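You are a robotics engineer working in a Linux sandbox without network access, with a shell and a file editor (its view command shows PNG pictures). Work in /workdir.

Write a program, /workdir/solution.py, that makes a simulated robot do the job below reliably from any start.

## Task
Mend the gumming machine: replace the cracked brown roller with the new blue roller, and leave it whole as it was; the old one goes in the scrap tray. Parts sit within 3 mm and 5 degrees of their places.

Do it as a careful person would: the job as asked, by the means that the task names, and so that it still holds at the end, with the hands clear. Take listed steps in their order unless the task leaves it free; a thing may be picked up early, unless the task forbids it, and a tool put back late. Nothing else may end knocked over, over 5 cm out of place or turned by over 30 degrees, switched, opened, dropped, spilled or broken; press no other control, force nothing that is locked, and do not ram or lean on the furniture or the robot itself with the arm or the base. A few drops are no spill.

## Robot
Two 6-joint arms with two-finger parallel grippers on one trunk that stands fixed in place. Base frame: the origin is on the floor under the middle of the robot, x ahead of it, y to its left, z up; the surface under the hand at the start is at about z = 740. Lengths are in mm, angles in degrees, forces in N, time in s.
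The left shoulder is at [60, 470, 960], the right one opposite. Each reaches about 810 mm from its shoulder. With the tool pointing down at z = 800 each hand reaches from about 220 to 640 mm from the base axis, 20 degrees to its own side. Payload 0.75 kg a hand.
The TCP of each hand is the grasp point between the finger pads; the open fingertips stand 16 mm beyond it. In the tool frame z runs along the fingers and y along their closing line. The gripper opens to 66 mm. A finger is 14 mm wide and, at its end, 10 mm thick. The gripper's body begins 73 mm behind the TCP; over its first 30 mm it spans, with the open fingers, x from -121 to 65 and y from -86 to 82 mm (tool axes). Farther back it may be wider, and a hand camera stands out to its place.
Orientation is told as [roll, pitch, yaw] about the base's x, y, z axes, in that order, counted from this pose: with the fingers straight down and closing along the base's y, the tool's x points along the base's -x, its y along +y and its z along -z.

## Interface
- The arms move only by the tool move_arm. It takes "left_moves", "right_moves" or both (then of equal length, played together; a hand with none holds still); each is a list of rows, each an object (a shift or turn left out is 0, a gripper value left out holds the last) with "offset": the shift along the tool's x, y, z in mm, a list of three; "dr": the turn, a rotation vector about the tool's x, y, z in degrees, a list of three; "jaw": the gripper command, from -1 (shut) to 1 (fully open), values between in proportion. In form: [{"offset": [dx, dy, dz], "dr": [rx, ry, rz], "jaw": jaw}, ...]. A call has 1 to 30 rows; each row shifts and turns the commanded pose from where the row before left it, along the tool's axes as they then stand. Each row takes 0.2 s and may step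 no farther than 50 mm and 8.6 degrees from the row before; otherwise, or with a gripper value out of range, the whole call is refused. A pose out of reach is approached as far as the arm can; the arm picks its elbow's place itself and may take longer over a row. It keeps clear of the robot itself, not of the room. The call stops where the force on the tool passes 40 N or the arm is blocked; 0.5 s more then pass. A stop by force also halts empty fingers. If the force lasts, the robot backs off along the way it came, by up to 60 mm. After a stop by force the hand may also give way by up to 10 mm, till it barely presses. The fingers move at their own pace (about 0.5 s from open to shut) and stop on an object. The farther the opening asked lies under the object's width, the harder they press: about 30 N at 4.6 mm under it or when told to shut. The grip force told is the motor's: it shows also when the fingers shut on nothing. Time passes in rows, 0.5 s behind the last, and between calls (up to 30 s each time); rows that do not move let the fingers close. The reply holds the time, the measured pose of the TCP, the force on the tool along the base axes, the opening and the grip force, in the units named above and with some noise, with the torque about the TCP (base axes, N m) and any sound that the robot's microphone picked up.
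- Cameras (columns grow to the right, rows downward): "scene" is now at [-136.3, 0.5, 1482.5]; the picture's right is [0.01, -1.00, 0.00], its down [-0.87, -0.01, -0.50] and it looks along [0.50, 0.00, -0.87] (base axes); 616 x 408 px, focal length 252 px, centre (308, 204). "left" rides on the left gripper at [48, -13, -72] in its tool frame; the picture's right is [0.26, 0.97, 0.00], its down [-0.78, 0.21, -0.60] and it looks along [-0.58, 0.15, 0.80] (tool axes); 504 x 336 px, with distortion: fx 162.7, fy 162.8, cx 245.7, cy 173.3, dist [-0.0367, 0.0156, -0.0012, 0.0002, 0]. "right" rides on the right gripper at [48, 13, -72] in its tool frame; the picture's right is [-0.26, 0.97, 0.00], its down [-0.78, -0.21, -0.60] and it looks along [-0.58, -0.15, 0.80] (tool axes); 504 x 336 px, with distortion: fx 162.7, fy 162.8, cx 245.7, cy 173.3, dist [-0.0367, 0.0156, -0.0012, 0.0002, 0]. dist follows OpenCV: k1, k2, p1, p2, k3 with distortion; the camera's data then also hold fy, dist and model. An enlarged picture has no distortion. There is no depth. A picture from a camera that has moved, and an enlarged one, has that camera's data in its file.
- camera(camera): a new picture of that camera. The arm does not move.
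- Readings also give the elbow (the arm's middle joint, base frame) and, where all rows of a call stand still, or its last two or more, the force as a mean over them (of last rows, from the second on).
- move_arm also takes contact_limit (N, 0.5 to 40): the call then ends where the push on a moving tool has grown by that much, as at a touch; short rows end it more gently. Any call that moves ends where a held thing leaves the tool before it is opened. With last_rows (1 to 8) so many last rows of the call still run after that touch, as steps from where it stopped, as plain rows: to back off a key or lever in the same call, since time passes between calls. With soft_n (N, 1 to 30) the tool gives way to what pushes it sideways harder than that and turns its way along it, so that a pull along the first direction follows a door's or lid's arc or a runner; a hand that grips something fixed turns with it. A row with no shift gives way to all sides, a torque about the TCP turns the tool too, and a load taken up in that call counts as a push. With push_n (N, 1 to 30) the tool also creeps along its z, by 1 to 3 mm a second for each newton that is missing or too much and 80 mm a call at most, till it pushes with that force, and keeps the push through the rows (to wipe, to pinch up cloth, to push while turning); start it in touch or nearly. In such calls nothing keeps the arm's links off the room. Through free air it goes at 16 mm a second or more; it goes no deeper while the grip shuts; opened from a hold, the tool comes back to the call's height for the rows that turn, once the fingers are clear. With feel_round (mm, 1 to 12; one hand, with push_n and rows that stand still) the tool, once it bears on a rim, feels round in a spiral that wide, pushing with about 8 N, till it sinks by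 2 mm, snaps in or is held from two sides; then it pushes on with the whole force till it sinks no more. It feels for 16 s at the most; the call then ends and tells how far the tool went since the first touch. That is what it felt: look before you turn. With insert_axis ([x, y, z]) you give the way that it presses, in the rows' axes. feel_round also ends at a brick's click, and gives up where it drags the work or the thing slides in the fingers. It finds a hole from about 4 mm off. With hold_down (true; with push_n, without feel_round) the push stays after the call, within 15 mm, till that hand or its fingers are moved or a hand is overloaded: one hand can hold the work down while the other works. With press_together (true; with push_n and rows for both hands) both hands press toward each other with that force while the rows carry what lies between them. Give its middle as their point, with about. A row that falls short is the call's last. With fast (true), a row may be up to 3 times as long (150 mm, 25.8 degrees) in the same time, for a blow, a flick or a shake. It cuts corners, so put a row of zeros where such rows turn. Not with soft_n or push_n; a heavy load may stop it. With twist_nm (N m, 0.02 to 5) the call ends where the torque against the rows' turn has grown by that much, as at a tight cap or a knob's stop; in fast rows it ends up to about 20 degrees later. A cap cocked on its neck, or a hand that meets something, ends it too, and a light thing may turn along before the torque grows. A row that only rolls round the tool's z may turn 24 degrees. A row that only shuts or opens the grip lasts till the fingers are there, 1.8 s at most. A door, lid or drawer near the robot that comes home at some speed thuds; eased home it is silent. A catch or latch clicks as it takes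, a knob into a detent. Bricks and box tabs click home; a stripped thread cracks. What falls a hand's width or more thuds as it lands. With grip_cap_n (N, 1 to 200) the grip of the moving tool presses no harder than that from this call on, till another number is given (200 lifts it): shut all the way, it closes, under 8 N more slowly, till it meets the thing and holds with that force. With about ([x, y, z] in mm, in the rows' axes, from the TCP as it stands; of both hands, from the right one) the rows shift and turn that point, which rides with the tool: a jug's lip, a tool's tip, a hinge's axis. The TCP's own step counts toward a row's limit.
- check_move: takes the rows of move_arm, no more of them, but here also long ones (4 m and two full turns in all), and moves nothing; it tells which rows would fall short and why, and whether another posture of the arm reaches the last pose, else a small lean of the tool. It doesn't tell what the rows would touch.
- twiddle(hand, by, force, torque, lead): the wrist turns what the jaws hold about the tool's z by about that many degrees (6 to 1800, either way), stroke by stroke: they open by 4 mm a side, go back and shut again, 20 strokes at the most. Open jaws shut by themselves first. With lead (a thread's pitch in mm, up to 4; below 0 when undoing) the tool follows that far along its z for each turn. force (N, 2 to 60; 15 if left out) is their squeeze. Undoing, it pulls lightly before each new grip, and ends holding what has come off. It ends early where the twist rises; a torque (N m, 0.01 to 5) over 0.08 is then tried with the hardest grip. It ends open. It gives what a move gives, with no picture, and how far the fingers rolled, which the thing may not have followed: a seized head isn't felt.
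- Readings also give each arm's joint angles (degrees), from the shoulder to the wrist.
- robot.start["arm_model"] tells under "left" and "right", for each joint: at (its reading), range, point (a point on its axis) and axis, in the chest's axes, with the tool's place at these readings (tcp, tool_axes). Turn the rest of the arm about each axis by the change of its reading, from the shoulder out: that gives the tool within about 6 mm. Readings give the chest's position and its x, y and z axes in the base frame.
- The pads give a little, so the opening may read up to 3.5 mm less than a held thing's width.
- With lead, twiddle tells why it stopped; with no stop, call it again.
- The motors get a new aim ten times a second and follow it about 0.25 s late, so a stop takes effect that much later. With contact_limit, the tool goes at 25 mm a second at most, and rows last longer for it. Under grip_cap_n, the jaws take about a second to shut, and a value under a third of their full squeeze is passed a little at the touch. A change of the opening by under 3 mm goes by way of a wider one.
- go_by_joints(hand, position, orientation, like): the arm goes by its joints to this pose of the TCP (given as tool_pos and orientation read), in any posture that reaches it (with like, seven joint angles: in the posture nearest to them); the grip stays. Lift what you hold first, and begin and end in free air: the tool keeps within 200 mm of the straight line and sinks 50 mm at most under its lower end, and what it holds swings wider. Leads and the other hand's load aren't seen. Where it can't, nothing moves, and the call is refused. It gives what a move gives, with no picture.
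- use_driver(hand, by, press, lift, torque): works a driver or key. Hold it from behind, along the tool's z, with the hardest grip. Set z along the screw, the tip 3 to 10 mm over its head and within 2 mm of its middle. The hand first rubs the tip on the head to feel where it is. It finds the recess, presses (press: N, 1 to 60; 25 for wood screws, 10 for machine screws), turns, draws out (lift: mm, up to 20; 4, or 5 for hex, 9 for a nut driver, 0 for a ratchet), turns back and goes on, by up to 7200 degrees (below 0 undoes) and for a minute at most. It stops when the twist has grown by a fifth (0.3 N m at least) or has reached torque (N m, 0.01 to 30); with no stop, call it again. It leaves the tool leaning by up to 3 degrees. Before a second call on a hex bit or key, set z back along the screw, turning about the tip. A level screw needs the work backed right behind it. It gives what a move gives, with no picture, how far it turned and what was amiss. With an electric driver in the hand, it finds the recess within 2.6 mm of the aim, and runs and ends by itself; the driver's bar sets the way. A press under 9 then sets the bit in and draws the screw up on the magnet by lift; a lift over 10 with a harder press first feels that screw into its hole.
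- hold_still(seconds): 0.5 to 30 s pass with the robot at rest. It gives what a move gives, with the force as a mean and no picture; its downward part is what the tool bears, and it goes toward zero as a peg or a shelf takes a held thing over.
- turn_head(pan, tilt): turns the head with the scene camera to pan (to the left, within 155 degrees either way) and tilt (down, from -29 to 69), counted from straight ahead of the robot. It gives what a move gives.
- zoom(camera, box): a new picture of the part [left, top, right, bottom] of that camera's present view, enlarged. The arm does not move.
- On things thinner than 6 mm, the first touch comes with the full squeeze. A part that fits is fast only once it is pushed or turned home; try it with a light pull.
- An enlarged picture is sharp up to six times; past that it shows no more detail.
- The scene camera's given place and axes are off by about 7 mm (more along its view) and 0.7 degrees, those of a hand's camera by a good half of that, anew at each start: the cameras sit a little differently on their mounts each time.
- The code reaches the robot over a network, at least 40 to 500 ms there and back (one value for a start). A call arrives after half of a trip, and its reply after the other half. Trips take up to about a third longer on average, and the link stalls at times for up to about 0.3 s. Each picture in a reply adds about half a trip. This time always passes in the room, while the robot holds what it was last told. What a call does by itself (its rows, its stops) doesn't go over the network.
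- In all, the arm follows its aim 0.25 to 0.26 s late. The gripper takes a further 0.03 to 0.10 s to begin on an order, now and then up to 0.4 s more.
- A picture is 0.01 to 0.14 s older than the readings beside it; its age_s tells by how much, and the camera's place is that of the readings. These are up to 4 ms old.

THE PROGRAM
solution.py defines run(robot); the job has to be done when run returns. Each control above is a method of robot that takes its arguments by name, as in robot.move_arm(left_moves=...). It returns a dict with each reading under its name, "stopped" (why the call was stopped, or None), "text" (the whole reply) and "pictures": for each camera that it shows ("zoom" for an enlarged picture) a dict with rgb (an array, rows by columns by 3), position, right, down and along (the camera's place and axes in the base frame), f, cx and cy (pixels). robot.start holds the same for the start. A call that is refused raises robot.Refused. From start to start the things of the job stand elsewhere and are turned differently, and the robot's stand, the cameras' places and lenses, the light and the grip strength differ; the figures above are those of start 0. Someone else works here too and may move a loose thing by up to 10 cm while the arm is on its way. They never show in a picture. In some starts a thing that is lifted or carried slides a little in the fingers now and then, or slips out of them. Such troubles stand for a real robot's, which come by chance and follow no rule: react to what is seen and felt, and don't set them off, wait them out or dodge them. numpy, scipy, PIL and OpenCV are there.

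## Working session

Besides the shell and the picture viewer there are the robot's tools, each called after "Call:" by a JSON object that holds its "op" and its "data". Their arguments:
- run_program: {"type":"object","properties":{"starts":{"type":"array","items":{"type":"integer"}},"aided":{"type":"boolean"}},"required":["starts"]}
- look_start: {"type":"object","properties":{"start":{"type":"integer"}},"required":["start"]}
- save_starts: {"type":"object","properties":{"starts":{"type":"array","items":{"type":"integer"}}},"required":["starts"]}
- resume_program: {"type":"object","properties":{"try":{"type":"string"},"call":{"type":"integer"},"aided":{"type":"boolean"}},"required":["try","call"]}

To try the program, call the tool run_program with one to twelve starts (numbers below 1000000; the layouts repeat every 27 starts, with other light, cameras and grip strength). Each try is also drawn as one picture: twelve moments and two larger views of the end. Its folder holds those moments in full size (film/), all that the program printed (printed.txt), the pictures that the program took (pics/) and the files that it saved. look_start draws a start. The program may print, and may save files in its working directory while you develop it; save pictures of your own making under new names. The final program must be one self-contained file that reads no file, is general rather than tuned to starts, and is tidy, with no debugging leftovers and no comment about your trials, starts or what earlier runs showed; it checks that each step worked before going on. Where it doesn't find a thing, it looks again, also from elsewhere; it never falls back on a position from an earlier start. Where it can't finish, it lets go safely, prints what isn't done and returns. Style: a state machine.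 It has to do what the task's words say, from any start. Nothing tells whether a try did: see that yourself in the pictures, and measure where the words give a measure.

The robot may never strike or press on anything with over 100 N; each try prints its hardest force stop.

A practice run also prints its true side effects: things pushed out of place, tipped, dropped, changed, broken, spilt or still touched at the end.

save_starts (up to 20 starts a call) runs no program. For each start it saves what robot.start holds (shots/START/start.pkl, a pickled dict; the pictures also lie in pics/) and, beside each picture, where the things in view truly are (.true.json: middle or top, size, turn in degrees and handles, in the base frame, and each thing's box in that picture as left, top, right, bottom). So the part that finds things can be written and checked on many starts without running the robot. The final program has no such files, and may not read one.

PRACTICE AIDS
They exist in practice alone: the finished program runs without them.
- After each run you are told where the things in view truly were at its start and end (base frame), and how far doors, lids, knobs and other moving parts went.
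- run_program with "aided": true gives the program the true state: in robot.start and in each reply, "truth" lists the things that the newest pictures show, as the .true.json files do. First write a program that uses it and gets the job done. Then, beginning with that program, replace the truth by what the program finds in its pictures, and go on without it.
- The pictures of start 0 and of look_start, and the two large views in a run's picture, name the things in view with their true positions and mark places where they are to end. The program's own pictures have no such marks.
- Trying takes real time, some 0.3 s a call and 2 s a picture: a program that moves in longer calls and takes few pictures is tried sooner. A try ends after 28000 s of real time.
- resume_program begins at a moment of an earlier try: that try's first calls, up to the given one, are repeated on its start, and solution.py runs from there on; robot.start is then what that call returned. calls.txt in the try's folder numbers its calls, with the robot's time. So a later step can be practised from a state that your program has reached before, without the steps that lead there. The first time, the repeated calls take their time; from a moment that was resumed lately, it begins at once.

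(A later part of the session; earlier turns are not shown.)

```bash
cd /workdir/dev; cat p4_vision.py
```

```text
# ---------------------------------------------------------------- pictures

def ramp(value, zero, one):
    return np.clip((value - zero) / (one - zero), 0, 1)


def tones(rgb):
    """Redness, yellowness and log brightness of colours that are given relative to the bench's."""
    log = np.log(np.maximum(rgb, 0) + 0.03)
    return log[..., 0] - log[..., 1], log[..., 1] - log[..., 2], log.mean(-1)


def likeness(material, rgb):
    """How well colours (relative to the bench's) suit a material, from 0 to 1."""
    red, yellow, light = tones(rgb)
    lit = ramp(light, -1.7, -1.35)
    if material == 'red':
        return ramp(red, 0.35, 0.7) * ramp(yellow, 0.6, 0.4)
    if material == 'blue':
        return ramp(red, -0.2, -0.4) * ramp(yellow, -0.3, -0.5) * ramp(light, -2.2, -1.9)
    if material == 'green':
        return ramp(red, -0.10, -0.18) * ramp(yellow, -0.42, -0.3) * lit
    if material == 'yellow':
        return ramp(yellow, 0.5, 0.9) * ramp(light, -1.3, -1.0)
    if material == 'brass':
        return ramp(yellow, 0.2, 0.5) * ramp(red, 0.7, 0.5)
    if material == 'wood':
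        return ramp(yellow, 0.08, 0.18) * ramp(yellow, 0.7, 0.5) * ramp(red, 0.5, 0.35) * lit
    if material == 'brown':
        return ramp(red + yellow, 0.0, 0.2) * ramp(light, -0.35, -0.6) * ramp(red, 0.7, 0.5) * ramp(yellow, 0.9, 0.7)
    if material == 'black':
        return ramp(light, -0.95, -1.3) * ramp(np.hypot(red + 0.05, yellow + 0.1), 0.3, 0.18)
    return ramp(np.hypot(red + 0.04, yellow + 0.06), 0.3, 0.15) * (lit if material == 'metal' else ramp(light, -1.3, -0.9))


class View:
    """A picture with its lens, its colours taken relative to the bench's."""

    def __init__(self, picture, camera, bench):
        self.camera = camera
        self.rgb = (picture['rgb'] / np.asarray(bench)).astype(np.float32)
        self.rgb = np.where(picture['rgb'] > 249, self.rgb.max(2, keepdims=True), self.rgb)
        self.size = np.array(self.rgb.shape[1::-1])
        self.f = np.array([picture['f'], picture.get('fy', picture['f'])])
        self.centre = np.array([picture['cx'], picture['cy']]) - 0.5
        self.dist = picture.get('dist', np.zeros(5))
        u, _, vt = np.linalg.svd(np.c_[picture['right'], picture['down'], picture['along']])
        self.told = pose(picture['position'], u @ vt)

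    def pixels(self, points):
        """Where points in the camera's frame show."""
        depth = np.maximum(points[..., 2], 1.0)
        x, y = points[..., 0] / depth, points[..., 1] / depth
        if np.any(self.dist):
            k1, k2, p1, p2 = self.dist[:4]
            r2 = np.minimum(x * x + y * y, 4.0)
            gain = 1 + k1 * r2 + k2 * r2 * r2
            x, y = x * gain + 2 * p1 * x * y + p2 * (r2 + 2 * x * x), y * gain + p1 * (r2 + 2 * y * y) + 2 * p2 * x * y
        return np.stack([x, y], -1) * self.f + self.centre

    def inside(self, pixels, margin=3):
        return np.all((pixels >= margin) & (pixels <= self.size - 1 - margin), -1)


def sample(image, pixels):
    """The image's values at an array of pixel places."""
    spots = pixels.reshape(-1, 2).astype(np.float32)
    padded = np.zeros((-(-len(spots) // 1024) * 1024, 2), np.float32)
    padded[:len(spots)] = spots
    values = cv2.remap(image, padded.reshape(-1, 1024, 2), None, cv2.INTER_LINEAR, borderMode=cv2.BORDER_REPLICATE)
    return values.reshape(len(padded), -1)[:len(spots)].reshape(pixels.shape[:-1] + image.shape[2:])


# ---------------------------------------------------------------- fitting models to pictures

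COLOURED = ('red', 'blue', 'green', 'yellow', 'brass', 'wood', 'brown', 'black')


class Edges:
    """The edge points of some shapes that a view should show, and how they move with a fit's unknowns."""

    def __init__(self, view, shapes, fitted, frames, nudged):
        self.view = view
        to_camera = inv(frames[view.camera])
        found = []
        for name in fitted:
            shape, T = shapes[name], to_camera @ frames[name]
            index, point, outward, rim = shape.outline(inv(T)[:3, 3])
            place = apply(T, point)
            keep = (place[:, 2] > 15) & view.inside(view.pixels(place))
            index, point, place = index[keep], point[keep], place[keep]
            rates = [(apply(inv(other[view.camera]) @ other[name], point) - place) / 1e-3 for other in nudged]
            found.append((place, outward[keep] @ T[:3, :3].T, shape.tangent[index] @ T[:3, :3].T, rim[keep],
                          shape.material[index], shape.length[index], np.full(len(index), name, 'U12'),
                          np.stack(rates, -1)))
        place, outward, tangent, rim, material, length, owner, rate = map(np.concatenate, zip(*found))
        gap = outward * np.maximum(place[:, 2:] / view.f[0], 0.8)
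        rays = np.vstack([place - gap, place + gap])
        reach, seen = np.full(len(rays), np.inf), np.full(len(rays), '', 'U8')
        for name, shape in shapes.items():
            T = inv(frames[name]) @ frames[view.camera]
            t, what = shape.hits(T[:3, 3], rays @ T[:3, :3].T)
            seen = np.where(t < reach, what, seen)
            reach = np.minimum(t, reach)
        ahead = ((1 - reach) * np.linalg.norm(rays, axis=1)).reshape(2, -1)
        within, beyond = seen.reshape(2, -1)
        keep = (within == material) & (ahead[0] < 7) & (ahead[1] < 3)
        keep &= ~(rim & (beyond == material) & (ahead[1] > -4))
        pixel = view.pixels(place)
        run = (view.pixels(place + 0.1 * tangent) - pixel) * 10 * length[:, None]
        keep &= np.linalg.norm(run, axis=1) > 0.7
        normal = unit(run) @ [[0, 1], [-1, 0]]
        normal *= np.where(np.sum((view.pixels(place + 0.1 * outward) - pixel) * normal, 1) < 0, -1, 1)[:, None]
        self.place, self.rate, self.pixel = place[keep], rate[keep], pixel[keep]
        self.normal, self.run = normal[keep], run[keep]
        self.material, self.beyond, self.owner = material[keep], beyond[keep], owner[keep]
        self.weight = np.clip(np.linalg.norm(self.run, axis=1) / 6, 0.2, 1)
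        self.contrasted = (self.material != self.beyond) & np.isin(self.material, COLOURED)
        moved = view.pixels(self.place[:, None] + 1e-3 * self.rate.transpose(0, 2, 1)) - self.pixel[:, None]
        self.slope = np.einsum('nkc,nc->nk', moved, self.normal) / 1e-3
        self.spread = np.linalg.norm(moved, axis=2) / 1e-3

    def rough_scores(self, changes, blur):
        """For each change of the unknowns: how well coloured outlines meet the picture, blurred by so many pixels."""
        scores = np.zeros(len(changes))
        for material in set(self.material[self.contrasted]):
            index = np.flatnonzero(self.contrasted & (self.material == material))
            index = index[::-(-len(index) // 150)]
            share = self.weight[self.contrasted & (self.material == material)].sum() ** 0.5
            pixel = self.view.pixels(self.place[index] + np.einsum('nck,pk->pnc', self.rate[index], changes))
            chance = cv2.GaussianBlur(likeness(material, self.view.rgb).astype(np.float32), (0, 0), blur * 0.6)
            gap = self.normal[index] * blur
            gain = (sample(chance, pixel - gap) - sample(chance, pixel + gap)) * self.view.inside(pixel, 0)
            scores += gain @ self.weight[index] * share / self.weight[index].sum()
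        return scores

    def evidence(self, reach):
        """Offsets along each point's normal, in pixels, and how much like its edge the picture looks at each."""
        pitch = np.maximum(reach / 20, 0.5)[:, None]
        offsets = np.arange(-26, 27) * pitch
        line = self.pixel[:, None] + offsets[..., None] * self.normal[:, None]
        run = self.run * np.minimum(1, 12 / np.linalg.norm(self.run, axis=1, keepdims=True))
        colour = sum(sample(self.view.rgb, line + share * run[:, None]) for share in (-0.4, -0.2, 0, 0.2, 0.4)) / 5
        rise = ndimage.gaussian_filter1d(colour, 1.5, axis=1, order=1)
        level = ndimage.gaussian_filter1d(colour.mean(2), 4, axis=1) + 0.3
        contrast = np.linalg.norm(rise, axis=2) * 5 / level
        inner, outer = np.roll(colour, 4, 1), np.roll(colour, -4, 1)
        suits = np.ones_like(contrast)
        for material in set(self.material):
            rows = self.material == material
            within = likeness(material, inner[rows])
            without = likeness(material, outer[rows])
            same = (self.beyond[rows] == material)[:, None]
            if material in COLOURED:
                suits[rows] = np.where(same, 0.5 * within * without, np.clip(1.5 * (within - without), 0, 1))
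            else:
                suits[rows] = 0.7 * within
            if material != 'black':
                suits[rows] *= 1 - 0.8 * likeness('black', outer[rows])
        for material in set(self.beyond) & set(COLOURED):
            rows = (self.beyond == material) & (self.material != material)
            suits[rows] *= 0.4 + 0.6 * likeness(material, outer[rows])
        valid = self.view.inside(line, 2) & (np.abs(offsets) <= np.maximum(reach, 2)[:, None])
        self.hidden = (self.material != 'black') & (likeness('black', inner[:, 26]) > 0.5)
        return offsets, contrast * valid, contrast / (contrast + 0.12) * suits * valid

    def matches(self, reach):
        """The best edge near each point: its offset in pixels and its quality."""
        offsets, contrast, score = self.evidence(reach)
        left, right = np.roll(contrast, 1, 1), np.roll(contrast, -1, 1)
        peak = (contrast >= left) & (contrast > right) & (left > 0) & (right > 0)
        near = np.exp(-0.5 * (offsets / np.maximum(0.6 * reach, 1.5)[:, None]) ** 2)
        best = np.argmax(score * peak * near, 1)
        at = np.arange(len(best)), best
        shift = 0.5 * (left[at] - right[at]) / np.minimum(left[at] - 2 * contrast[at] + right[at], -1e-9)
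        return offsets[at] + np.clip(shift, -0.5, 0.5) * (offsets[:, 1] - offsets[:, 0]), (score * peak)[at]


class Fit:
    """Fits unknowns x (each with a prior spread about 0) so that the shapes meet the views.
    place(x) gives the pose of each shape and each camera by name; shapes that aren't fitted only hide others."""

    def __init__(self, views, shapes, fitted, place, spread, rough=True):
        self.views, self.shapes, self.fitted = views, shapes, fitted
        self.spread = np.asarray(spread, float)
        self.place = lambda u: place(u * self.spread)
        self.u = np.zeros(len(self.spread))
        self.random = np.random.default_rng(0)
        scatter = np.eye(len(self.u))
        if rough:
            scatter = self.search_colours(scatter)
        self.search_edges(scatter)
        self.refine()
        self.x = self.u * self.spread
        self.frames = place(self.x)

    def edges(self):
        frames = self.place(self.u)
        nudged = [self.place(self.u + 1e-3 * d) for d in np.eye(len(self.u))]
        sets = [Edges(view, self.shapes, self.fitted, frames, nudged) for view in self.views]
        return [e for e in sets if len(e.pixel)]

    def anneal(self, score, scatter, mean, count=400):
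        """One round of a random search: the mean and scatter of the best changes tried."""
        tried = mean + self.random.standard_normal((count, len(self.u))) @ scatter.T
        tried[0] = mean
        value = score(tried)
        value -= 0.01 * np.ptp(value) * np.sum((self.u + tried) ** 2, 1) / np.sqrt(len(self.u))
        best = tried[np.argsort(-value)[:count // 12]]
        centre = np.average(best, 0, np.linspace(1, 0.1, len(best)))
        return centre, np.linalg.cholesky(0.65 * np.cov(best.T).reshape(len(mean), -1) + 0.35 * scatter @ scatter.T)

    def search_colours(self, scatter):
        scatter = scatter * 1.3
        for _ in range(3):
            sets, mean = self.edges(), np.zeros(len(self.u))
            for _ in range(4):
                blurs = [np.clip(0.6 * np.median(np.linalg.norm(e.slope @ scatter, axis=1)), 1.5, 14) for e in sets]
                mean, scatter = self.anneal(
                    lambda tried: sum((e.rough_scores(tried, b) for e, b in zip(sets, blurs)), np.zeros(len(tried))),
                    scatter, mean)
            self.u = self.u + mean
        return np.linalg.cholesky(2 * scatter @ scatter.T + 0.01 * np.eye(len(self.u)))

    def search_edges(self, scatter):
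        sets, mean = self.edges(), np.zeros(len(self.u))
        if not sets:
            return
        slope, weight = np.vstack([e.slope for e in sets]), np.concatenate([e.weight for e in sets])
        reach = np.clip(3 * np.linalg.norm(slope @ scatter, axis=1), 4, 40)
        parts = np.split(reach, np.cumsum([len(e.pixel) for e in sets])[:-1])
        offsets, _, table = map(np.vstack, zip(*[e.evidence(r) for e, r in zip(sets, parts)]))
        pitch, rows = offsets[:, 1] - offsets[:, 0], np.arange(len(table))
        for blur in (4, 4, 3, 3, 2, 2, 1.5, 1.5, 1, 1, 1, 1):
            soft = ndimage.gaussian_filter1d(table, blur, axis=1, mode='constant')

            def score(tried):
                return soft[rows, np.clip(np.rint(tried @ slope.T / pitch).astype(int) + 26, 0, 52)] @ weight
            mean, scatter = self.anneal(score, scatter, mean)
        self.u = self.u + mean

    def refine(self):
        self.information, self.support, self.count = np.eye(len(self.u)), {}, {}
        for width in (8, 5, 3.5):
            sets = self.sets = self.edges()
            if not sets:
                return
            offset, quality = map(np.concatenate, zip(*[e.matches(np.full(len(e.pixel), width)) for e in sets]))
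            slope, weight = np.vstack([e.slope for e in sets]), np.concatenate([e.weight for e in sets])
            noise = np.concatenate([np.hypot(0.6, 0.25 * e.view.f[0] / e.place[:, 2]) for e in sets])
            change = np.zeros(len(self.u))
            for scale in (width / 2, width / 3, 1.2, 1, 1):
                miss = (offset - slope @ change) / noise
                trust = weight * quality / (1 + (miss / scale) ** 2) ** 2 / noise ** 2 / 2
                self.information = slope.T @ (slope * trust[:, None]) + np.eye(len(self.u))
                change = np.linalg.solve(self.information, slope.T @ (trust * offset) - self.u)
            self.u = self.u + change
        self.miss, self.quality = offset - slope @ change, quality
        met = ramp(quality, 0.05, 0.3) * ramp(np.abs(self.miss) / noise, 3, 1.5)
        owner, shown = np.concatenate([e.owner for e in sets]), weight * ~np.concatenate([e.hidden for e in sets])
        for name in self.fitted:
            self.count[name] = float(shown[owner == name].sum())
            self.support[name] = float((met * shown)[owner == name].sum() / (self.count[name] + 2))
```

```bash
cd /workdir/dev; cat p5_arm.py p6_hand.py p7_world.py
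```

```text
# ---------------------------------------------------------------- arms

UPPER_ARM, FOREARM, HAND = np.array([59.55, 0, 300]), 300.0, 199.7
POINTING_DOWN = np.diag([-1.0, 1, -1])
STICTION = np.array([0.33, 0.68, 0.52, 0.14, 0.2, 0.33])    # half the band in which each joint stays put
SAG = np.array([0, 0.35, 0.15, 0, 0, 0])                    # where the middle of that band lies
JOLT = np.array([0.1, 0.11, 0.13, 0.16, 0.18, 0.16])        # how far off a joint comes to rest when it has moved
LEVER = np.array([1, 1, 1, 0.8, 1.2, 1.6])                  # what a degree about each of the tool's axes counts, in mm


class Kinematics:
    def __init__(self, side):
        self.sign = 1 if side == 'right' else -1
        self.shoulder = np.array([60.0, -470 * self.sign, 960])

    def forward(self, q):
        s = self.sign
        upper = turn(Z * s * q[0]) @ turn(Y * q[1])
        fore = upper @ turn(Y * q[2])
        R = fore @ turn(Z * s * q[3]) @ turn(Y * q[4]) @ turn(Z * s * q[5])
        return pose(self.shoulder + upper @ UPPER_ARM + FOREARM * fore[:, 2] + HAND * R[:, 2], R)

    def wrist(self, T):
        """From the shoulder to the wrist."""
        return T[:3, 3] - HAND * T[:3, 2] - self.shoulder

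    def joints(self, T):
        w, upper = self.wrist(T), np.linalg.norm(UPPER_ARM)
        bend = np.arccos(np.clip((w @ w - upper ** 2 - FOREARM ** 2) / (2 * upper * FOREARM), -1, 1))
        crank = np.arctan2(UPPER_ARM[0], UPPER_ARM[2])
        lift = np.arctan2(np.hypot(w[0], w[1]), w[2]) - np.arctan2(FOREARM * np.sin(bend), upper + FOREARM * np.cos(bend))
        waist, lift, bend = np.degrees([np.arctan2(w[1], w[0]), lift - crank, bend + crank])
        M = (turn(Z * waist) @ turn(Y * (lift + bend))).T @ T[:3, :3]
        roll, pitch, spin = np.degrees([np.arctan2(M[1, 2], M[0, 2]), np.arccos(np.clip(M[2, 2], -1, 1)),
                                        np.arctan2(M[2, 1], -M[2, 0])])
        return np.array([self.sign * waist, lift, bend, self.sign * roll, pitch, self.sign * spin])

    def within_reach(self, T, reach=599.0):
        w = self.wrist(T)
        return shifted(T, -unit(w) * max(0.0, np.linalg.norm(w) - reach))


def rows_for(A, B, shift, angle):
    change = unstep(inv(A) @ B)
    return int(np.ceil(max(np.linalg.norm(change[:3]) / shift, np.linalg.norm(change[3:]) / angle, 0.01)))


def between(A, B, share):
    return pose(A[:3, 3] + share * (B[:3, 3] - A[:3, 3]), A[:3, :3] @ turn(share * rotvec(inv(A) @ B)))


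class Drive(Kinematics):
    """Moves one arm to poses as its motors read them, making up for the friction of its joints."""

    def __init__(self, robot, side):
        super().__init__(side)
        self.robot, self.side = robot, side
        self.take(robot.start)
        self.aim, self.heading, self.sag, self.band = self.read, np.zeros(6), SAG.copy(), STICTION.copy()

    def take(self, reply):
        side = self.side
        self.reply = reply
        self.read = pose(reply[side + '_tool_pos'],
                         Rotation.from_euler('xyz', reply[side + '_orientation'], degrees=True).as_matrix() @ POINTING_DOWN)
        self.force = np.array(reply[side + '_ft_force'])
        self.opening, self.squeeze = reply[side + '_opening'], reply[side + '_grasp_force']

    def send(self, aims, opening=None, **options):
        """Plays aims, one to a row where the step allows it. Returns why the robot stopped early, or None."""
        steps, last = [], self.aim
        for aim in aims:
            count = rows_for(last, aim, 48, 8.3)
            steps += [between(last, aim, (i + 1) / count) for i in range(count)]
            last = aim
        for first in range(0, len(steps), 30):
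            rows = []
            for aim in steps[first:first + 30]:
                change = unstep(inv(self.aim) @ aim)
                rows.append({'offset': change[:3].tolist(), 'dr': change[3:].tolist()})
                if opening is not None:
                    rows[-1]['jaw'] = float(np.clip(opening / 33 - 1, -1, 1))
                self.aim = aim
            self.take(self.robot.move_arm(**{self.side + '_moves': rows}, **options))
            if self.reply['stopped']:
                self.aim, self.heading = self.read, np.zeros(6)
                return self.reply['stopped']
        return None

    def aim_for(self, q):
        return self.within_reach(self.forward(q - self.sag + self.heading * self.band), 603)

    def learn(self, moved, gain):
        """Takes up what the joints that were driven have fallen short by."""
        miss = (self.joints(self.read) - self.joints(self.aim) - self.sag + self.heading * self.band) * moved
        miss = np.clip(miss, -1, 1)
        self.sag = self.sag + gain * miss
        self.band = np.clip(self.band - 0.12 * miss * self.heading, 0.5 * STICTION, 1.7 * STICTION)

    def run(self, path, pace=35.0, free=True, **options):
        """Goes along straight lines through the poses, by so many mm a row."""
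        q, last, aims = self.joints(self.read), self.read, []
        for goal in path:
            count = rows_for(last, goal, pace, pace / 5.5)
            for i in range(count):
                ahead = self.joints(self.within_reach(between(last, goal, (i + 1) / count)))
                moves = np.abs(ahead - q) > JOLT
                self.heading, q = np.where(moves, np.sign(ahead - q), self.heading), np.where(moves, ahead, q)
                aims.append(self.aim_for(q))
            last = goal
        stopped = self.send(aims, **options)
        if free and not stopped:
            self.learn(np.abs(self.heading) == 1, 0.5)
        return stopped

    def miss(self, goal):
        return unstep(inv(self.read) @ goal) * LEVER

    def nudge(self, goal):
        """One small move toward a pose close by, with those joints alone that are worth moving."""
        q, miss = self.joints(self.read), self.miss(goal)
        slope = np.array([unstep(inv(self.read) @ self.forward(q + d)) for d in np.eye(6) * 0.1]).T * 10 * LEVER[:, None]
        noise = np.sum(slope ** 2, 0) * JOLT ** 2
        best, change = np.inf, np.zeros(6)
        for moved in itertools.product((0, 1), repeat=6):
            if any(moved):
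                tried = np.linalg.lstsq(slope * moved, miss, rcond=None)[0]
                cost = np.sum((miss - slope @ tried) ** 2) + noise @ moved
                if cost < best:
                    best, change = cost, tried * moved
        self.heading = np.where(change != 0, np.sign(change), 0.5 * np.sign(self.heading))
        stopped = self.send([self.aim_for(q + 0.7 * change)] * 2)
        if not stopped:
            self.learn(change != 0, 0.2)
        return stopped

    def settle(self, goal, within=1.0, tries=6):
        """Closes in on a pose in free air."""
        for _ in range(tries):
            if np.linalg.norm(self.miss(goal)) < within:
                break
            stopped = self.nudge(goal)
            if stopped:
                return stopped
        return None


class Hand(Drive):
    """An arm with what its camera has shown of where the fingers truly are."""

    # Spreads of the joints' zero errors, of the tool's shift and turn on the wrist and of the shoulder's place,
    FAULTS = np.array([2, 2.5, 3.5, 5, 3.5, 3.5, 2, 2, 2.5, 0.6, 0.6, 0.6, 7, 7, 3])
    LOCAL = np.diag([1.2, 1.2, 1.2, 0.3, 0.3, 0.3]) ** 2      # and of what these leave unexplained.

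    def __init__(self, robot, side):
        super().__init__(robot, side)
        self.lens = View(robot.start['pictures'][side], side, 1)
        self.mount = self.told_mount = inv(self.read) @ self.lens.told
        self.held, self.grip, self.loads = None, None, 0
        self.faults, self.sightings = np.zeros(len(self.FAULTS)), []
        typical = pose((430, -self.sign * 150, 900), POINTING_DOWN)
        self.note(typical, typical, np.diag([10, 10, 10, 30, 30, 30]) ** 2.0)

    def pictured(self, picture):
        """A picture's camera data tell how the motors read when it was taken."""
        self.read = View(picture, self.side, 1).told @ inv(self.told_mount)

    def modelled(self, q, faults):
        x = faults * self.FAULTS
        return shifted(self.forward(q + x[:6]) @ step(x[6:12]), x[12:])

    def slopes(self, q):
        base = self.modelled(q, self.faults)
        return np.array([gap(base, self.modelled(q, self.faults + d)) for d in np.eye(len(self.faults)) * 0.01]).T * 100

    def likeness(self, q, load):
        """How far the unexplained error at these joint angles goes with that at each sighting."""
        apart = np.sum((np.array([s[0] for s in self.sightings]) - q) ** 2, 1)
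        same = np.array([s[1] == load for s in self.sightings])
        return np.exp(-apart / 1250) * (0.8 + 0.2 * same) + 0.15 * np.exp(-apart / 18) * same

    def note(self, read, true, scatter):
        """Takes up that the tool was seen at the true pose while the motors read the other."""
        self.sightings = self.sightings[:1] + self.sightings[1:][-29:]
        self.sightings.append((self.joints(read), self.loads, true, scatter + np.diag([0.25] * 3 + [0.07] * 3) ** 2))
        rest = np.kron([self.likeness(*s[:2]) for s in self.sightings], self.LOCAL)
        rest += linalg.block_diag(*[s[3] for s in self.sightings])
        for _ in range(3 if len(self.sightings) < 5 else 1):
            self.table = np.vstack([self.slopes(s[0]) for s in self.sightings])
            misses = np.concatenate([gap(self.modelled(s[0], self.faults), s[2]) for s in self.sightings])
            self.inverse = np.linalg.inv(self.table @ self.table.T + rest)
            self.weights = self.inverse @ (misses + self.table @ self.faults)
            self.faults = self.table.T @ self.weights

    def truly(self, q):
        local = self.LOCAL @ (self.likeness(q, self.loads) @ self.weights.reshape(-1, 6))
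        return bridged(self.modelled(q, self.faults), local)

    @property
    def tool(self):
        return self.truly(self.joints(self.read))

    def doubt(self):
        """The scatter of the tool's true pose."""
        q = self.joints(self.read)
        slopes = self.slopes(q)
        link = slopes @ self.table.T + np.kron(self.likeness(q, self.loads), self.LOCAL)
        return slopes @ slopes.T + 1.15 * self.LOCAL - link @ self.inverse @ link.T

    def joints_for(self, true):
        """The readings at which the tool truly has a pose, or comes nearest to it."""
        x = self.faults * self.FAULTS
        goal = true
        for _ in range(3):
            bare = shifted(goal, -x[12:]) @ inv(step(x[6:12]))
            q = self.joints(self.within_reach(bare, 604)) - x[:6]
            goal = bridged(true, gap(self.truly(q), self.modelled(q, self.faults)))
        return q

    def as_read(self, true):
        return self.forward(self.joints_for(true))

    def go(self, *path, pace=35.0, **options):
        """Moves the true tool along straight lines through the poses."""
        reads, last = [], self.tool
        for goal in path:
            count = rows_for(last, goal, 70, 25)
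            reads += [self.as_read(between(last, goal, (i + 1) / count)) for i in range(count)]
            last = goal
        return self.run(reads, pace, **options)

    def go_exactly(self, goal, within=1.2, tries=4):
        if np.linalg.norm(self.miss(self.as_read(goal))) > 4:
            stopped = self.go(goal, pace=12)
            if stopped:
                return stopped
        return self.settle(self.as_read(goal), within, tries)


# ---------------------------------------------------------------- what is where

BENCH = 740.0


class World:
    """Keeps the poses of the things and brings them up to date from pictures."""

    def __init__(self, robot, hands):
        self.robot, self.hands, self.poses = robot, hands, {}
        self.lens = View(robot.start['pictures']['scene'], 'scene', 1)
        self.scene_error = np.eye(4)
        self.colour = {}

    def camera(self, name):
        if name == 'scene':
            return self.scene_error @ self.lens.told
        return self.hands[name].tool @ self.hands[name].mount

    def bodies(self, poses, tools):
        """The shapes and poses of everything known, the grippers included."""
        shapes, frames = {name: SHAPES[name] for name in poses}, dict(poses)
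        for side, tool in tools.items():
            hand = self.hands[side]
            frames[side] = tool @ hand.mount
            for name, shape, shift in ((' +', FINGERS[1], 0.5), (' -', FINGERS[-1], -0.5), (' body', BODIES[side], 0)):
                shapes[side + name], frames[side + name] = shape, tool @ pose(Y * shift * hand.opening)
        return shapes, frames

    def now(self):
        tools = {side: hand.tool for side, hand in self.hands.items()}
        for side, hand in self.hands.items():
            if hand.held:
                self.poses[hand.held] = tools[side] @ hand.grip
        return tools

    def bench_colour(self, camera, picture, eye):
        """The bench's colour in a picture, from the spots where nothing known covers it."""
        view = View(picture, camera, 1)
        pixels = np.stack(np.meshgrid(*[np.linspace(4, n - 5, 30) for n in view.size]), -1).reshape(-1, 2)
        rays = np.c_[(pixels - view.centre) / view.f, np.ones(len(pixels))] @ eye[:3, :3].T
        spots = eye[:3, 3] + rays * ((BENCH - eye[2, 3]) / np.minimum(rays[:, 2:], -1e-3))
        colours = sample(picture['rgb'].astype(np.float32), pixels)
        middle = self.poses['frame'][:3, 3]
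        bare = (np.abs(spots[:, 0] - middle[0]) < 150) & (np.abs(spots[:, 1] - middle[1] - 100) < 400)
        shapes, frames = self.bodies(self.poses, self.now())
        for name, shape in shapes.items():
            T = inv(frames[name])
            bare &= shape.hits(apply(T, eye[:3, 3]), rays @ T[:3, :3].T)[0] == np.inf
        known = self.colour.get(camera, self.colour.get('scene'))
        if known is not None:
            red, yellow, light = tones(colours / known)
            bare &= (np.hypot(red, yellow) < 0.3) & (light > -0.7)
        if bare.sum() < 12:
            return known
        colours = colours[bare]
        self.colour[camera] = np.median(colours[colours.mean(1) >= np.percentile(colours.mean(1), 35)], 0)
        return self.colour[camera]

    def snap(self, camera, points, margin=1.25, most=6.0):
        """A picture enlarged on some points."""
        lens, eye = self.lens if camera == 'scene' else self.hands[camera].lens, self.camera(camera)
        pixels = np.clip(lens.pixels(apply(inv(eye), points)), 0, lens.size)
        half = lens.size / 2 * np.clip(np.max(np.ptp(pixels, axis=0) * margin / lens.size), 1 / most, 0.8)
        middle = np.clip((pixels.min(0) + pixels.max(0)) / 2, half, lens.size - half)
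        reply = self.robot.zoom(camera=camera, box=[float(v) for v in (*(middle - half), *(middle + half))])
        picture = reply['pictures']['zoom']
        if camera != 'scene':
            self.hands[camera].pictured(picture)
        return View(picture, camera, self.bench_colour(camera, picture, self.camera(camera)))

    def fit(self, views, hand, loose, fixed=(), rough=True, slack=1.5):
        """Fits the hand's pose and those of the loose things (each with its spreads) to the views."""
        tools = self.now()
        root = np.linalg.cholesky(hand.doubt() * slack ** 2 + np.diag([0.6] * 3 + [0.2] * 3) ** 2) if hand else None
        free = {name: np.flatnonzero(spread) for name, spread in loose.items()}
        spread = np.concatenate([np.ones(6 if hand else 0), *[np.asarray(loose[n], float)[free[n]] for n in loose]])

        def place(x):
            poses, moved = dict(self.poses), dict(tools)
            if hand:
                moved[hand.side], x = bridged(tools[hand.side], root @ x[:6]), x[6:]
                if hand.held:
                    poses[hand.held] = moved[hand.side] @ hand.grip
            for name, index in free.items():
                change = np.zeros(6)
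                change[index], x = x[:len(index)], x[len(index):]
                poses[name] = poses[name] @ step(change)
            frames = self.bodies(poses, moved)[1]
            frames['scene'] = self.camera('scene')
            return frames

        fit = Fit(views, self.bodies(self.poses, tools)[0], [*loose, *fixed], place, spread, rough)
        fit.loose = list(loose)
        if hand:
            fit.tool = fit.frames[hand.side + ' body']
            fit.scatter = root @ np.linalg.inv(fit.information)[:6, :6] @ root.T
        return fit

    def accept(self, fit, hand):
        if hand:
            hand.note(hand.read, fit.tool, fit.scatter)
        for name in fit.loose:
            self.poses[name] = fit.frames[name]
            if hand and name == hand.held:
                hand.grip = inv(fit.tool) @ fit.frames[name]


FINGERS = {side: finger(side) for side in (1, -1)}
BODIES = {'left': gripper_body(-1), 'right': gripper_body(1)}
```

```bash
cd /workdir/dev; cat exp10.py devlog.py off.py mk.sh fs.py util.py
```

```text
def grasp(s, al, be): return turn(Y * -be) @ turn(X * s * al) @ turn(Z * 90 * s) @ POINTING_DOWN
def calibrate(W, a):
    reply = W.robot.zoom(camera=a.side, box=[150, 90, 350, 223])
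    v = View(reply['pictures']['zoom'], 'c', [200, 185, 165]); op = a.opening; mo = a.mount
    F = Fit([v], {'a': finger_tip(1), 'b': finger_tip(-1)}, ['a', 'b'], lambda x: {'c': step(x) @ mo, 'a': pose([0, op / 2, 0]), 'b': pose([0, -op / 2, 0])}, [4, 4, 4, .2, .2, .2])
    a.mount = step(F.x) @ mo; print('mount', F.x[:3]); save_fit(F, 'mount')
FITS = []
def look(W, a, loose, tag, scene=None, pts=None):
    M = W.poses['frame']
    views = [W.snap(a.side, apply(a.tool, [(-120, 0, 0), (40, 0, 20), (0, 50, 0), (0, -50, 0)]) if pts is None else pts)]
    if scene is not None: views.append(W.snap('scene', scene))
    F = W.fit(views, a, loose, [n for n in W.poses if n not in loose and n in SEAT and n != 'blue']); save_fit(F, tag)
    False and print(tag, 'tool', gap(a.tool, F.tool), {n: unstep(inv(W.poses[n]) @ F.frames[n]) for n in loose}, ' '.join('%s%.2f' % (k[:2], v) for k, v in F.support.items() if F.count[k] > 3))
    FITS.append((tag, views, F.frames)); W.accept(F, a)
def show(a, tag): print(tag, 'F', a.force, 'op', a.opening, (a.reply['stopped'] or '')[30:90], [l for l in a.reply['text'].split('\n') if 'ound' in l or 'click' in l or 'heard' in l] or '')
def run(robot):
    robot = Logged(robot)
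    try: work(robot)
    finally: pickle.dump((robot.log, [(t, [(v.rgb.astype(np.float16), v.camera, v.f, v.centre) for v in vs], fr) for t, vs, fr in FITS]), open('log.pkl', 'wb'))
def work(robot):
    M = pose(np.array([t for t in robot.start['truth'] if t['name'] == 'steel roller'][0]['centre']) - [0, 0, 79])
    A = {h: Hand(robot, h) for h in ('left', 'right')}; W = World(robot, A)
    for n in SEAT:
        if n != 'blue': W.poses[n] = M @ SEAT[n]
    home = {h: pose([250, -a.sign * 400, 1050], turn(Z * 20 * a.sign) @ POINTING_DOWN) for h, a in A.items()}
    for h, a in A.items(): a.run([home[h]])
    corners = apply(M, SHAPES['frame'].corners)
    v = W.snap('scene', corners); C = v.told
    sh = {n: SHAPES[n] for n in W.poses}
    F = Fit([v], sh, list(sh), lambda x: {**W.poses, 'scene': C @ step(x)}, [6, 6, 8, .7, .7, .7]); save_fit(F, 'scene')
    W.scene_error = F.frames['scene'] @ inv(C); print('scene', F.x)
    a = A['right']
    a.go(pose([400, -250, 1000], grasp(1, 0, 0))); calibrate(W, a)
    look(W, a, {}, 'first', pts=corners)
    def pick(name, G, up, close=0, op=66):
        T = W.poses[name] @ G
        a.go(shifted(T, Z * (up + 30)), shifted(T, Z * up), opening=op); look(W, a, {}, name + ' above')
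        a.go_exactly(shifted(T, Z * 20)); look(W, a, {}, name + ' near')
        a.go(T, pace=8); a.settle(a.as_read(T), 1.2, 3)
        a.send([a.aim] * 3, opening=close); show(a, 'shut')
        a.held, a.grip = name, inv(G); a.loads += 1
        return T
    P = M @ pose([-130, -60, 16], grasp(1, 0, 0))
    a.go(shifted(P, Z * 200), shifted(P, Z * 15), opening=0); look(W, a, {}, 'bench', pts=corners)
    for dz in (6, 3, 0, -3, -6, -9, -12, -15, -18):
        a.send([shifted(a.aim, -Z * 3)]) if dz < 6 else a.go(shifted(P, Z * dz), pace=5)
        show(a, 'press %d %s' % (dz, a.tool[:3, 3] - P[:3, 3]))
        if a.reply['stopped']: break
    a.go(shifted(P, Z * 30), pace=10, free=False); a.go(shifted(P, Z * 200))
    G = pose([0, 0, 14], grasp(1, 0, 0)); name = 'capR'
    T = pick(name, G, 45)
    for dz in (2, 4, 6, 8, 10, 14, 22):
        a.go(shifted(T, Z * dz), pace=5, free=False); show(a, 'pull%d %s' % (dz, a.tool[:3, 3] - T[:3, 3]))
    look(W, a, {name: [.5, 2, 2, 4, 1, 1]}, name + ' held', apply(W.poses[name], SHAPES[name].corners * 3))
    T = M @ SEAT[name] @ inv(a.grip)
    a.go_exactly(shifted(T, Z * 14))
    for dz in (8, 4, 0):
        a.go(shifted(T, Z * dz), pace=5, free=False); show(a, 'push%d %s' % (dz, a.tool[:3, 3] - T[:3, 3]))
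    for k in range(6):
        a.send([shifted(a.aim, -Z * 3)]); show(a, 'more%d %s' % (k, a.tool[:3, 3] - T[:3, 3]))
        if a.reply['stopped']: break
    a.go(a.tool, free=False); a.send([a.aim] * 2, opening=55); W.now(); a.held = None; a.loads += 1
    a.go(shifted(T, Z * 40), pace=15); look(W, a, {name: [2, 2, 2, 2, 2, 3]}, 'set', apply(W.poses[name], SHAPES[name].corners * 3))


import pickle, time
np.set_printoptions(precision=1, suppress=True, linewidth=200)
class Logged:
    def __init__(s, robot):
        s.r, s.start, s.Refused, s.log, s.n = robot, robot.start, robot.Refused, [], 0
    def __getattr__(s, name):
        def call(**kw):
            r = getattr(s.r, name)(**kw); s.n += 1
            s.log.append((name, kw, {k: v for k, v in r.items() if k not in ('pictures',)})); return r
        return call
_draws = []
def save_fit(fit, tag):
    ims = []
    n = 0
    for v in fit.views:
        im = np.clip(v.rgb * [200, 185, 165], 0, 255).astype(np.uint8).copy()
        for e in getattr(fit, 'sets', []):
            if e.view is v:
                for i, (p, r) in enumerate(zip(e.pixel, e.run)):
                    good = fit.quality[n + i] > .12 and abs(fit.miss[n + i]) < 1.5
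                    c = (0, 255, 0) if good else (0, 120, 255) if e.hidden[i] else (255, 0, 255)
                    a, b = (p - .25 * r) * 16, (p + .25 * r) * 16
                    cv2.line(im, tuple(a.astype(int)), tuple(b.astype(int)), c, 1, cv2.LINE_AA, 4)
                n += len(e.pixel)
        cv2.putText(im, tag, (4, 16), 0, .5, (255, 255, 0), 1)
        cv2.imwrite('fit%03d.jpg' % len(_draws), im[..., ::-1]); _draws.append(tag)
import sys,time,pickle; sys.path.insert(0,'/workdir/dev')
from util import *
for f in ('p1_geometry','p2_shapes','p3_models','p4_vision','p5_arm','bundle'): exec(open(f'/workdir/dev/{f}.py').read())
np.set_printoptions(precision=1,suppress=True,linewidth=170)
def bench(p,M,C=None):
    v=View(p,'c',1); g=np.array([(x,y,0) for x in range(-150,151,8) for y in range(-180,251,8) if abs(x)>62 or abs(y)>145])
    px=v.pixels(apply(inv(v.told if C is None else C)@M,g)); c=sample(v.rgb,px[v.inside(px)]); c=c[c.mean(1)>110]
    return np.median(c,0) if len(c)>10 else np.array([200,185,165.])
def wire(im,v,C,T,shape,col=(0,255,0),up=1):
    for s in shape.solids:
        for a,b,r,n1,n2,cr in s.edges:
            p=(v.pixels(apply(inv(C)@T,np.array([a,b])))+.5)*up-.5
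            if np.abs(p).max()<5000: cv2.line(im,tuple((p[0]*16).astype(int)),tuple((p[1]*16).astype(int)),col,1,cv2.LINE_AA,4)
#!/bin/sh
cd /workdir/dev; cat p1_geometry.py p2_shapes.py p3_models.py p4_vision.py p5_arm.py p6_hand.py p7_world.py "$@" > ../solution.py; python -c "exec(open('../solution.py').read())"
import sys,glob,cv2,numpy as np
from util import tile
run,start,cols,scale=int(sys.argv[1]),sys.argv[2],int(sys.argv[3]),float(sys.argv[4])
d=f'/workdir/runs/{run:03d}_start{start}'; ims=[]
for a in sys.argv[5:]:
    if a[0]=='p': fs=glob.glob(f'{d}/pics/{int(a[1:]):03d}_*.png')
    elif '-' in a: fs=[f'{d}/fit{i:03d}.jpg' for i in range(int(a.split('-')[0]),int(a.split('-')[1])+1)]
    else: fs=[f'{d}/fit{int(a):03d}.jpg']
    for f in fs:
        im=cv2.imread(f)
        if im is None: continue
        im=cv2.resize(im[...,::-1],(int(504*scale),int(334*scale)),interpolation=cv2.INTER_AREA if scale<1 else cv2.INTER_CUBIC)
        cv2.putText(im,f.split('/')[-1][:6],(4,im.shape[0]-5),0,.45,(0,255,255),1); ims.append(im)
tile(ims,cols)
import json, glob, numpy as np, cv2
from PIL import Image
def rundir(n, start=None):
    g = sorted(glob.glob(f'/workdir/runs/{n:03d}_*'))
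    return g[0]
def load(n, i, name='*'):
    f = glob.glob(f'{rundir(n)}/pics/{i:03d}_{name}.png')[0]
    d = json.load(open(f[:-4] + '.json'))
    d = {k: (np.array(v) if isinstance(v, list) else v) for k, v in d.items()}
    d['rgb'] = np.array(Image.open(f).convert('RGB'))
    return d
def tile(ims, cols, out='/workdir/pics/sheet.png'):
    H = max(i.shape[0] for i in ims); W = max(i.shape[1] for i in ims)
    o = np.zeros((H * ((len(ims) + cols - 1) // cols), W * cols, 3), np.uint8)
    for k, i in enumerate(ims): o[k // cols * H:k // cols * H + i.shape[0], k % cols * W:k % cols * W + i.shape[1]] = i
    Image.fromarray(o).save(out)
def pics(run, start):
    d = glob.glob(f'/workdir/runs/{run:03d}_start{start}')[0]
    out = []
    for f in sorted(glob.glob(d + '/pics/*.png')):
        p = {k: (np.array(v) if isinstance(v, list) else v) for k, v in json.load(open(f[:-4] + '.json')).items()}
        p['rgb'] = np.array(Image.open(f).convert('RGB')); p['file'] = f.split('/')[-1][:-4]
        out.append(p)
    return out
def truth(start):
    return {x['name']: x for x in json.load(open(f'/workdir/shots/{start % 27}/pics/000_scene.true.json'))['things']}
def draw(fit, k=0, up=1.0):
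    n = 0
    for e in fit.sets:
        if e.view is fit.views[k]: break
        n += len(e.pixel)
    v = fit.views[k]
    im = np.clip(v.rgb * [200, 185, 165], 0, 255).astype(np.uint8)
    im = cv2.resize(im, None, fx=up, fy=up, interpolation=cv2.INTER_CUBIC)
    if not fit.sets or e.view is not v: return im
    for i, (p, r) in enumerate(zip(e.pixel, e.run)):
        good = fit.quality[n + i] > .12 and abs(fit.miss[n + i]) < 1.5
        c = (0, 255, 0) if good else (0, 120, 255) if e.hidden[i] else (255, 0, 255)
        a, b = ((p + .5 - .25 * r) * up - .5) * 16, ((p + .5 + .25 * r) * up - .5) * 16
        cv2.line(im, tuple(a.astype(int)), tuple(b.astype(int)), c, 1, cv2.LINE_AA, 4)
    return im
```

```bash
cd /workdir; ls runs; ls shots/0 shots/0/pics; cat shots/0/pics/000_scene.true.json | head -80; cat dev/a17.py dev/bundle.py
```

```text
002_start0
003_start2
004_start2
005_start1
005_start10
005_start17
005_start18
005_start3
005_start6
005_start7
005_start9
006_start12
006_start2
007_start6
007_start7
008_start2
009_start2
009_start7
010_start2
011_start2
012_start2
shots/0:
pics
start.pkl

shots/0/pics:
000_left.json
000_left.png
000_left.true.json
000_right.json
000_right.png
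000_right.true.json
000_scene.json
000_scene.png
000_scene.true.json
{"time_s": 0.0, "things": [{"name": "new blue roller", "centre": [527.0, 152.0, 770.0], "size": [240.0, 36.0, 36.0], "yaw": -99.0, "tilt": 0, "foot_top_z": [752.0, 788.0], "box": [240, 138, 303, 153]}, {"name": "steel roller", "centre": [552.0, -155.0, 819.0], "size": [240.0, 30.0, 30.0], "yaw": -90.0, "tilt": 0, "foot_top_z": [804.0, 834.0], "box": [321, 127, 383, 136]}, {"name": "gum pipe", "centre": [552.0, -155.0, 853.0], "size": [226.0, 28.0, 18.0], "yaw": -90.0, "tilt": 0, "foot_top_z": [844.0, 862.0], "box": [323, 120, 385, 129]}, {"name": "keeper cap", "centre": [552.0, -50.0, 874.0], "size": [24.0, 38.0, 24.0], "yaw": -90.0, "tilt": 0, "foot_top_z": [862.0, 886.0], "box": [323, 113, 330, 124]}, {"name": "keeper cap", "centre": [552.0, -260.0, 874.0], "size": [24.0, 38.0, 24.0], "yaw": -90.0, "tilt": 0, "foot_top_z": [862.0, 886.0], "box": [383, 113, 392, 124]}, {"name": "cracked brown roller", "centre": [552.0, -155.0, 786.0], "size": [240.0, 36.0, 36.0], "yaw": -90.0, "tilt": 0, "foot_top_z": [768.0, 804.0], "box": [321, 135, 380, 143]}, {"name": "scrap", "top": [560.0, -373.0, 744.0], "size": [124.0, 284.0], "yaw": -95.0}, {"name": "roller rest", "centre": [601.0, 141.0, 750.0], "size": [170.0, 230.0, 21.0], "yaw": -99.0, "tilt": 0, "foot_top_z": [740.0, 761.0], "box": [247, 115, 296, 161]}, {"name": "scrap tray", "centre": [560.0, -373.0, 757.0], "size": [130.0, 290.0, 35.0], "yaw": -95.0, "tilt": 0, "foot_top_z": [740.0, 775.0], "box": [389, 112, 433, 175]}]}exec(open('/workdir/dev/off.py').read())
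def mkview(t):
    v=View.__new__(View); v.rgb=t[0].astype(np.float32); v.camera=t[1]; v.f=t[2]; v.centre=t[3]; v.dist=np.zeros(5); v.size=np.array(v.rgb.shape[1::-1]); return v
ims=[]
for tag,vs,fr in pickle.load(open('/workdir/runs/011_start2/log.pkl','rb'))[1]:
    if tag not in ('pipe held','steel held'): continue
    part=tag.split()[0]; V=[mkview(t) for t in vs]
    names=['frame','brown','steel']+(['pipe'] if part=='pipe' else [])
    sh={k:SHAPES[k] for k in names}; sh.update({'right +':finger(1),'right -':finger(-1),'right body':gripper_body(1)})
    T0=fr['right body']; rel={k:inv(T0)@fr[k] for k in ('right','right +','right -','right body',part)}
    def place(x):
        T=bridged(T0,x[:6]); d={**fr,**{k:T@r for k,r in rel.items()}}; d[part]=d[part]@step(x[6:]); return d
    t=time.time(); F=Fit(V,sh,names,place,[1.5,1.5,1.5,.4,.4,.4,.5,3,3,4,5 if part=='pipe' else .01,.6]); print(time.time()-t,F.x,unstep(inv(fr['frame'])@F.frames[part]),F.support)
    ims+=[draw(F,0,1.6),draw(F,1,1.5)]
tile(ims,2)
print(pickle.load(open('/workdir/shots/2/start.pkl','rb'))['arm_model']['right'])
from scipy.spatial import cKDTree
def bundle(fits, make, D, keys, prior=3.0):
    """one Gauss-Newton step on the dims; make(D)-> shapes dict"""
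    base = make(D); alt = []
    for k in keys:
        D2 = dict(D); D2[k] += 0.01; alt.append(make(D2))
    H = np.eye(len(keys)) / prior ** 2; g = np.zeros(len(keys))
    for F in fits:
        n = 0; Js = []; A = []; W = []
        frames = F.frames
        F.sets = F.edges(); R = []
        for e in F.sets:
            off, q = e.matches(np.full(len(e.pixel), 5.0))
            J = np.zeros((len(e.pixel), len(keys)))
            for name in set(e.owner):
                T = inv(frames[e.view.camera]) @ frames[name]; rows = e.owner == name
                for j, sh in enumerate(alt):
                    P = apply(T, sh[name].outline(inv(T)[:3, 3])[1])
                    d, i = cKDTree(P).query(e.place[rows])
                    J[rows, j] = np.where(d < 0.05, np.sum((e.view.pixels(P[i]) - e.pixel[rows]) * e.normal[rows], 1) / 0.01, 0)
            noise = np.hypot(0.6, 0.25 * e.view.f[0] / e.place[:, 2])
            Js.append(J); A.append(e.slope); R.append(off); W.append(e.weight * q / (1 + (off / noise / 2.5) ** 2) ** 2 / noise ** 2)
        if not Js: continue
        J, A, R, W = np.vstack(Js), np.vstack(A), np.concatenate(R), np.concatenate(W)
        Haa = A.T @ (A * W[:, None]) + np.eye(A.shape[1]); Haj = A.T @ (J * W[:, None]); ga = A.T @ (W * R) - F.u
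        H += J.T @ (J * W[:, None]) - Haj.T @ np.linalg.solve(Haa, Haj)
        g += J.T @ (W * R) - Haj.T @ np.linalg.solve(Haa, ga)
    d = np.linalg.solve(H, g); sd = np.sqrt(np.diag(np.linalg.inv(H)))
    D = dict(D)
    for k, x in zip(keys, d): D[k] = D[k] + float(x)
    return D, dict(zip(keys, sd))
```

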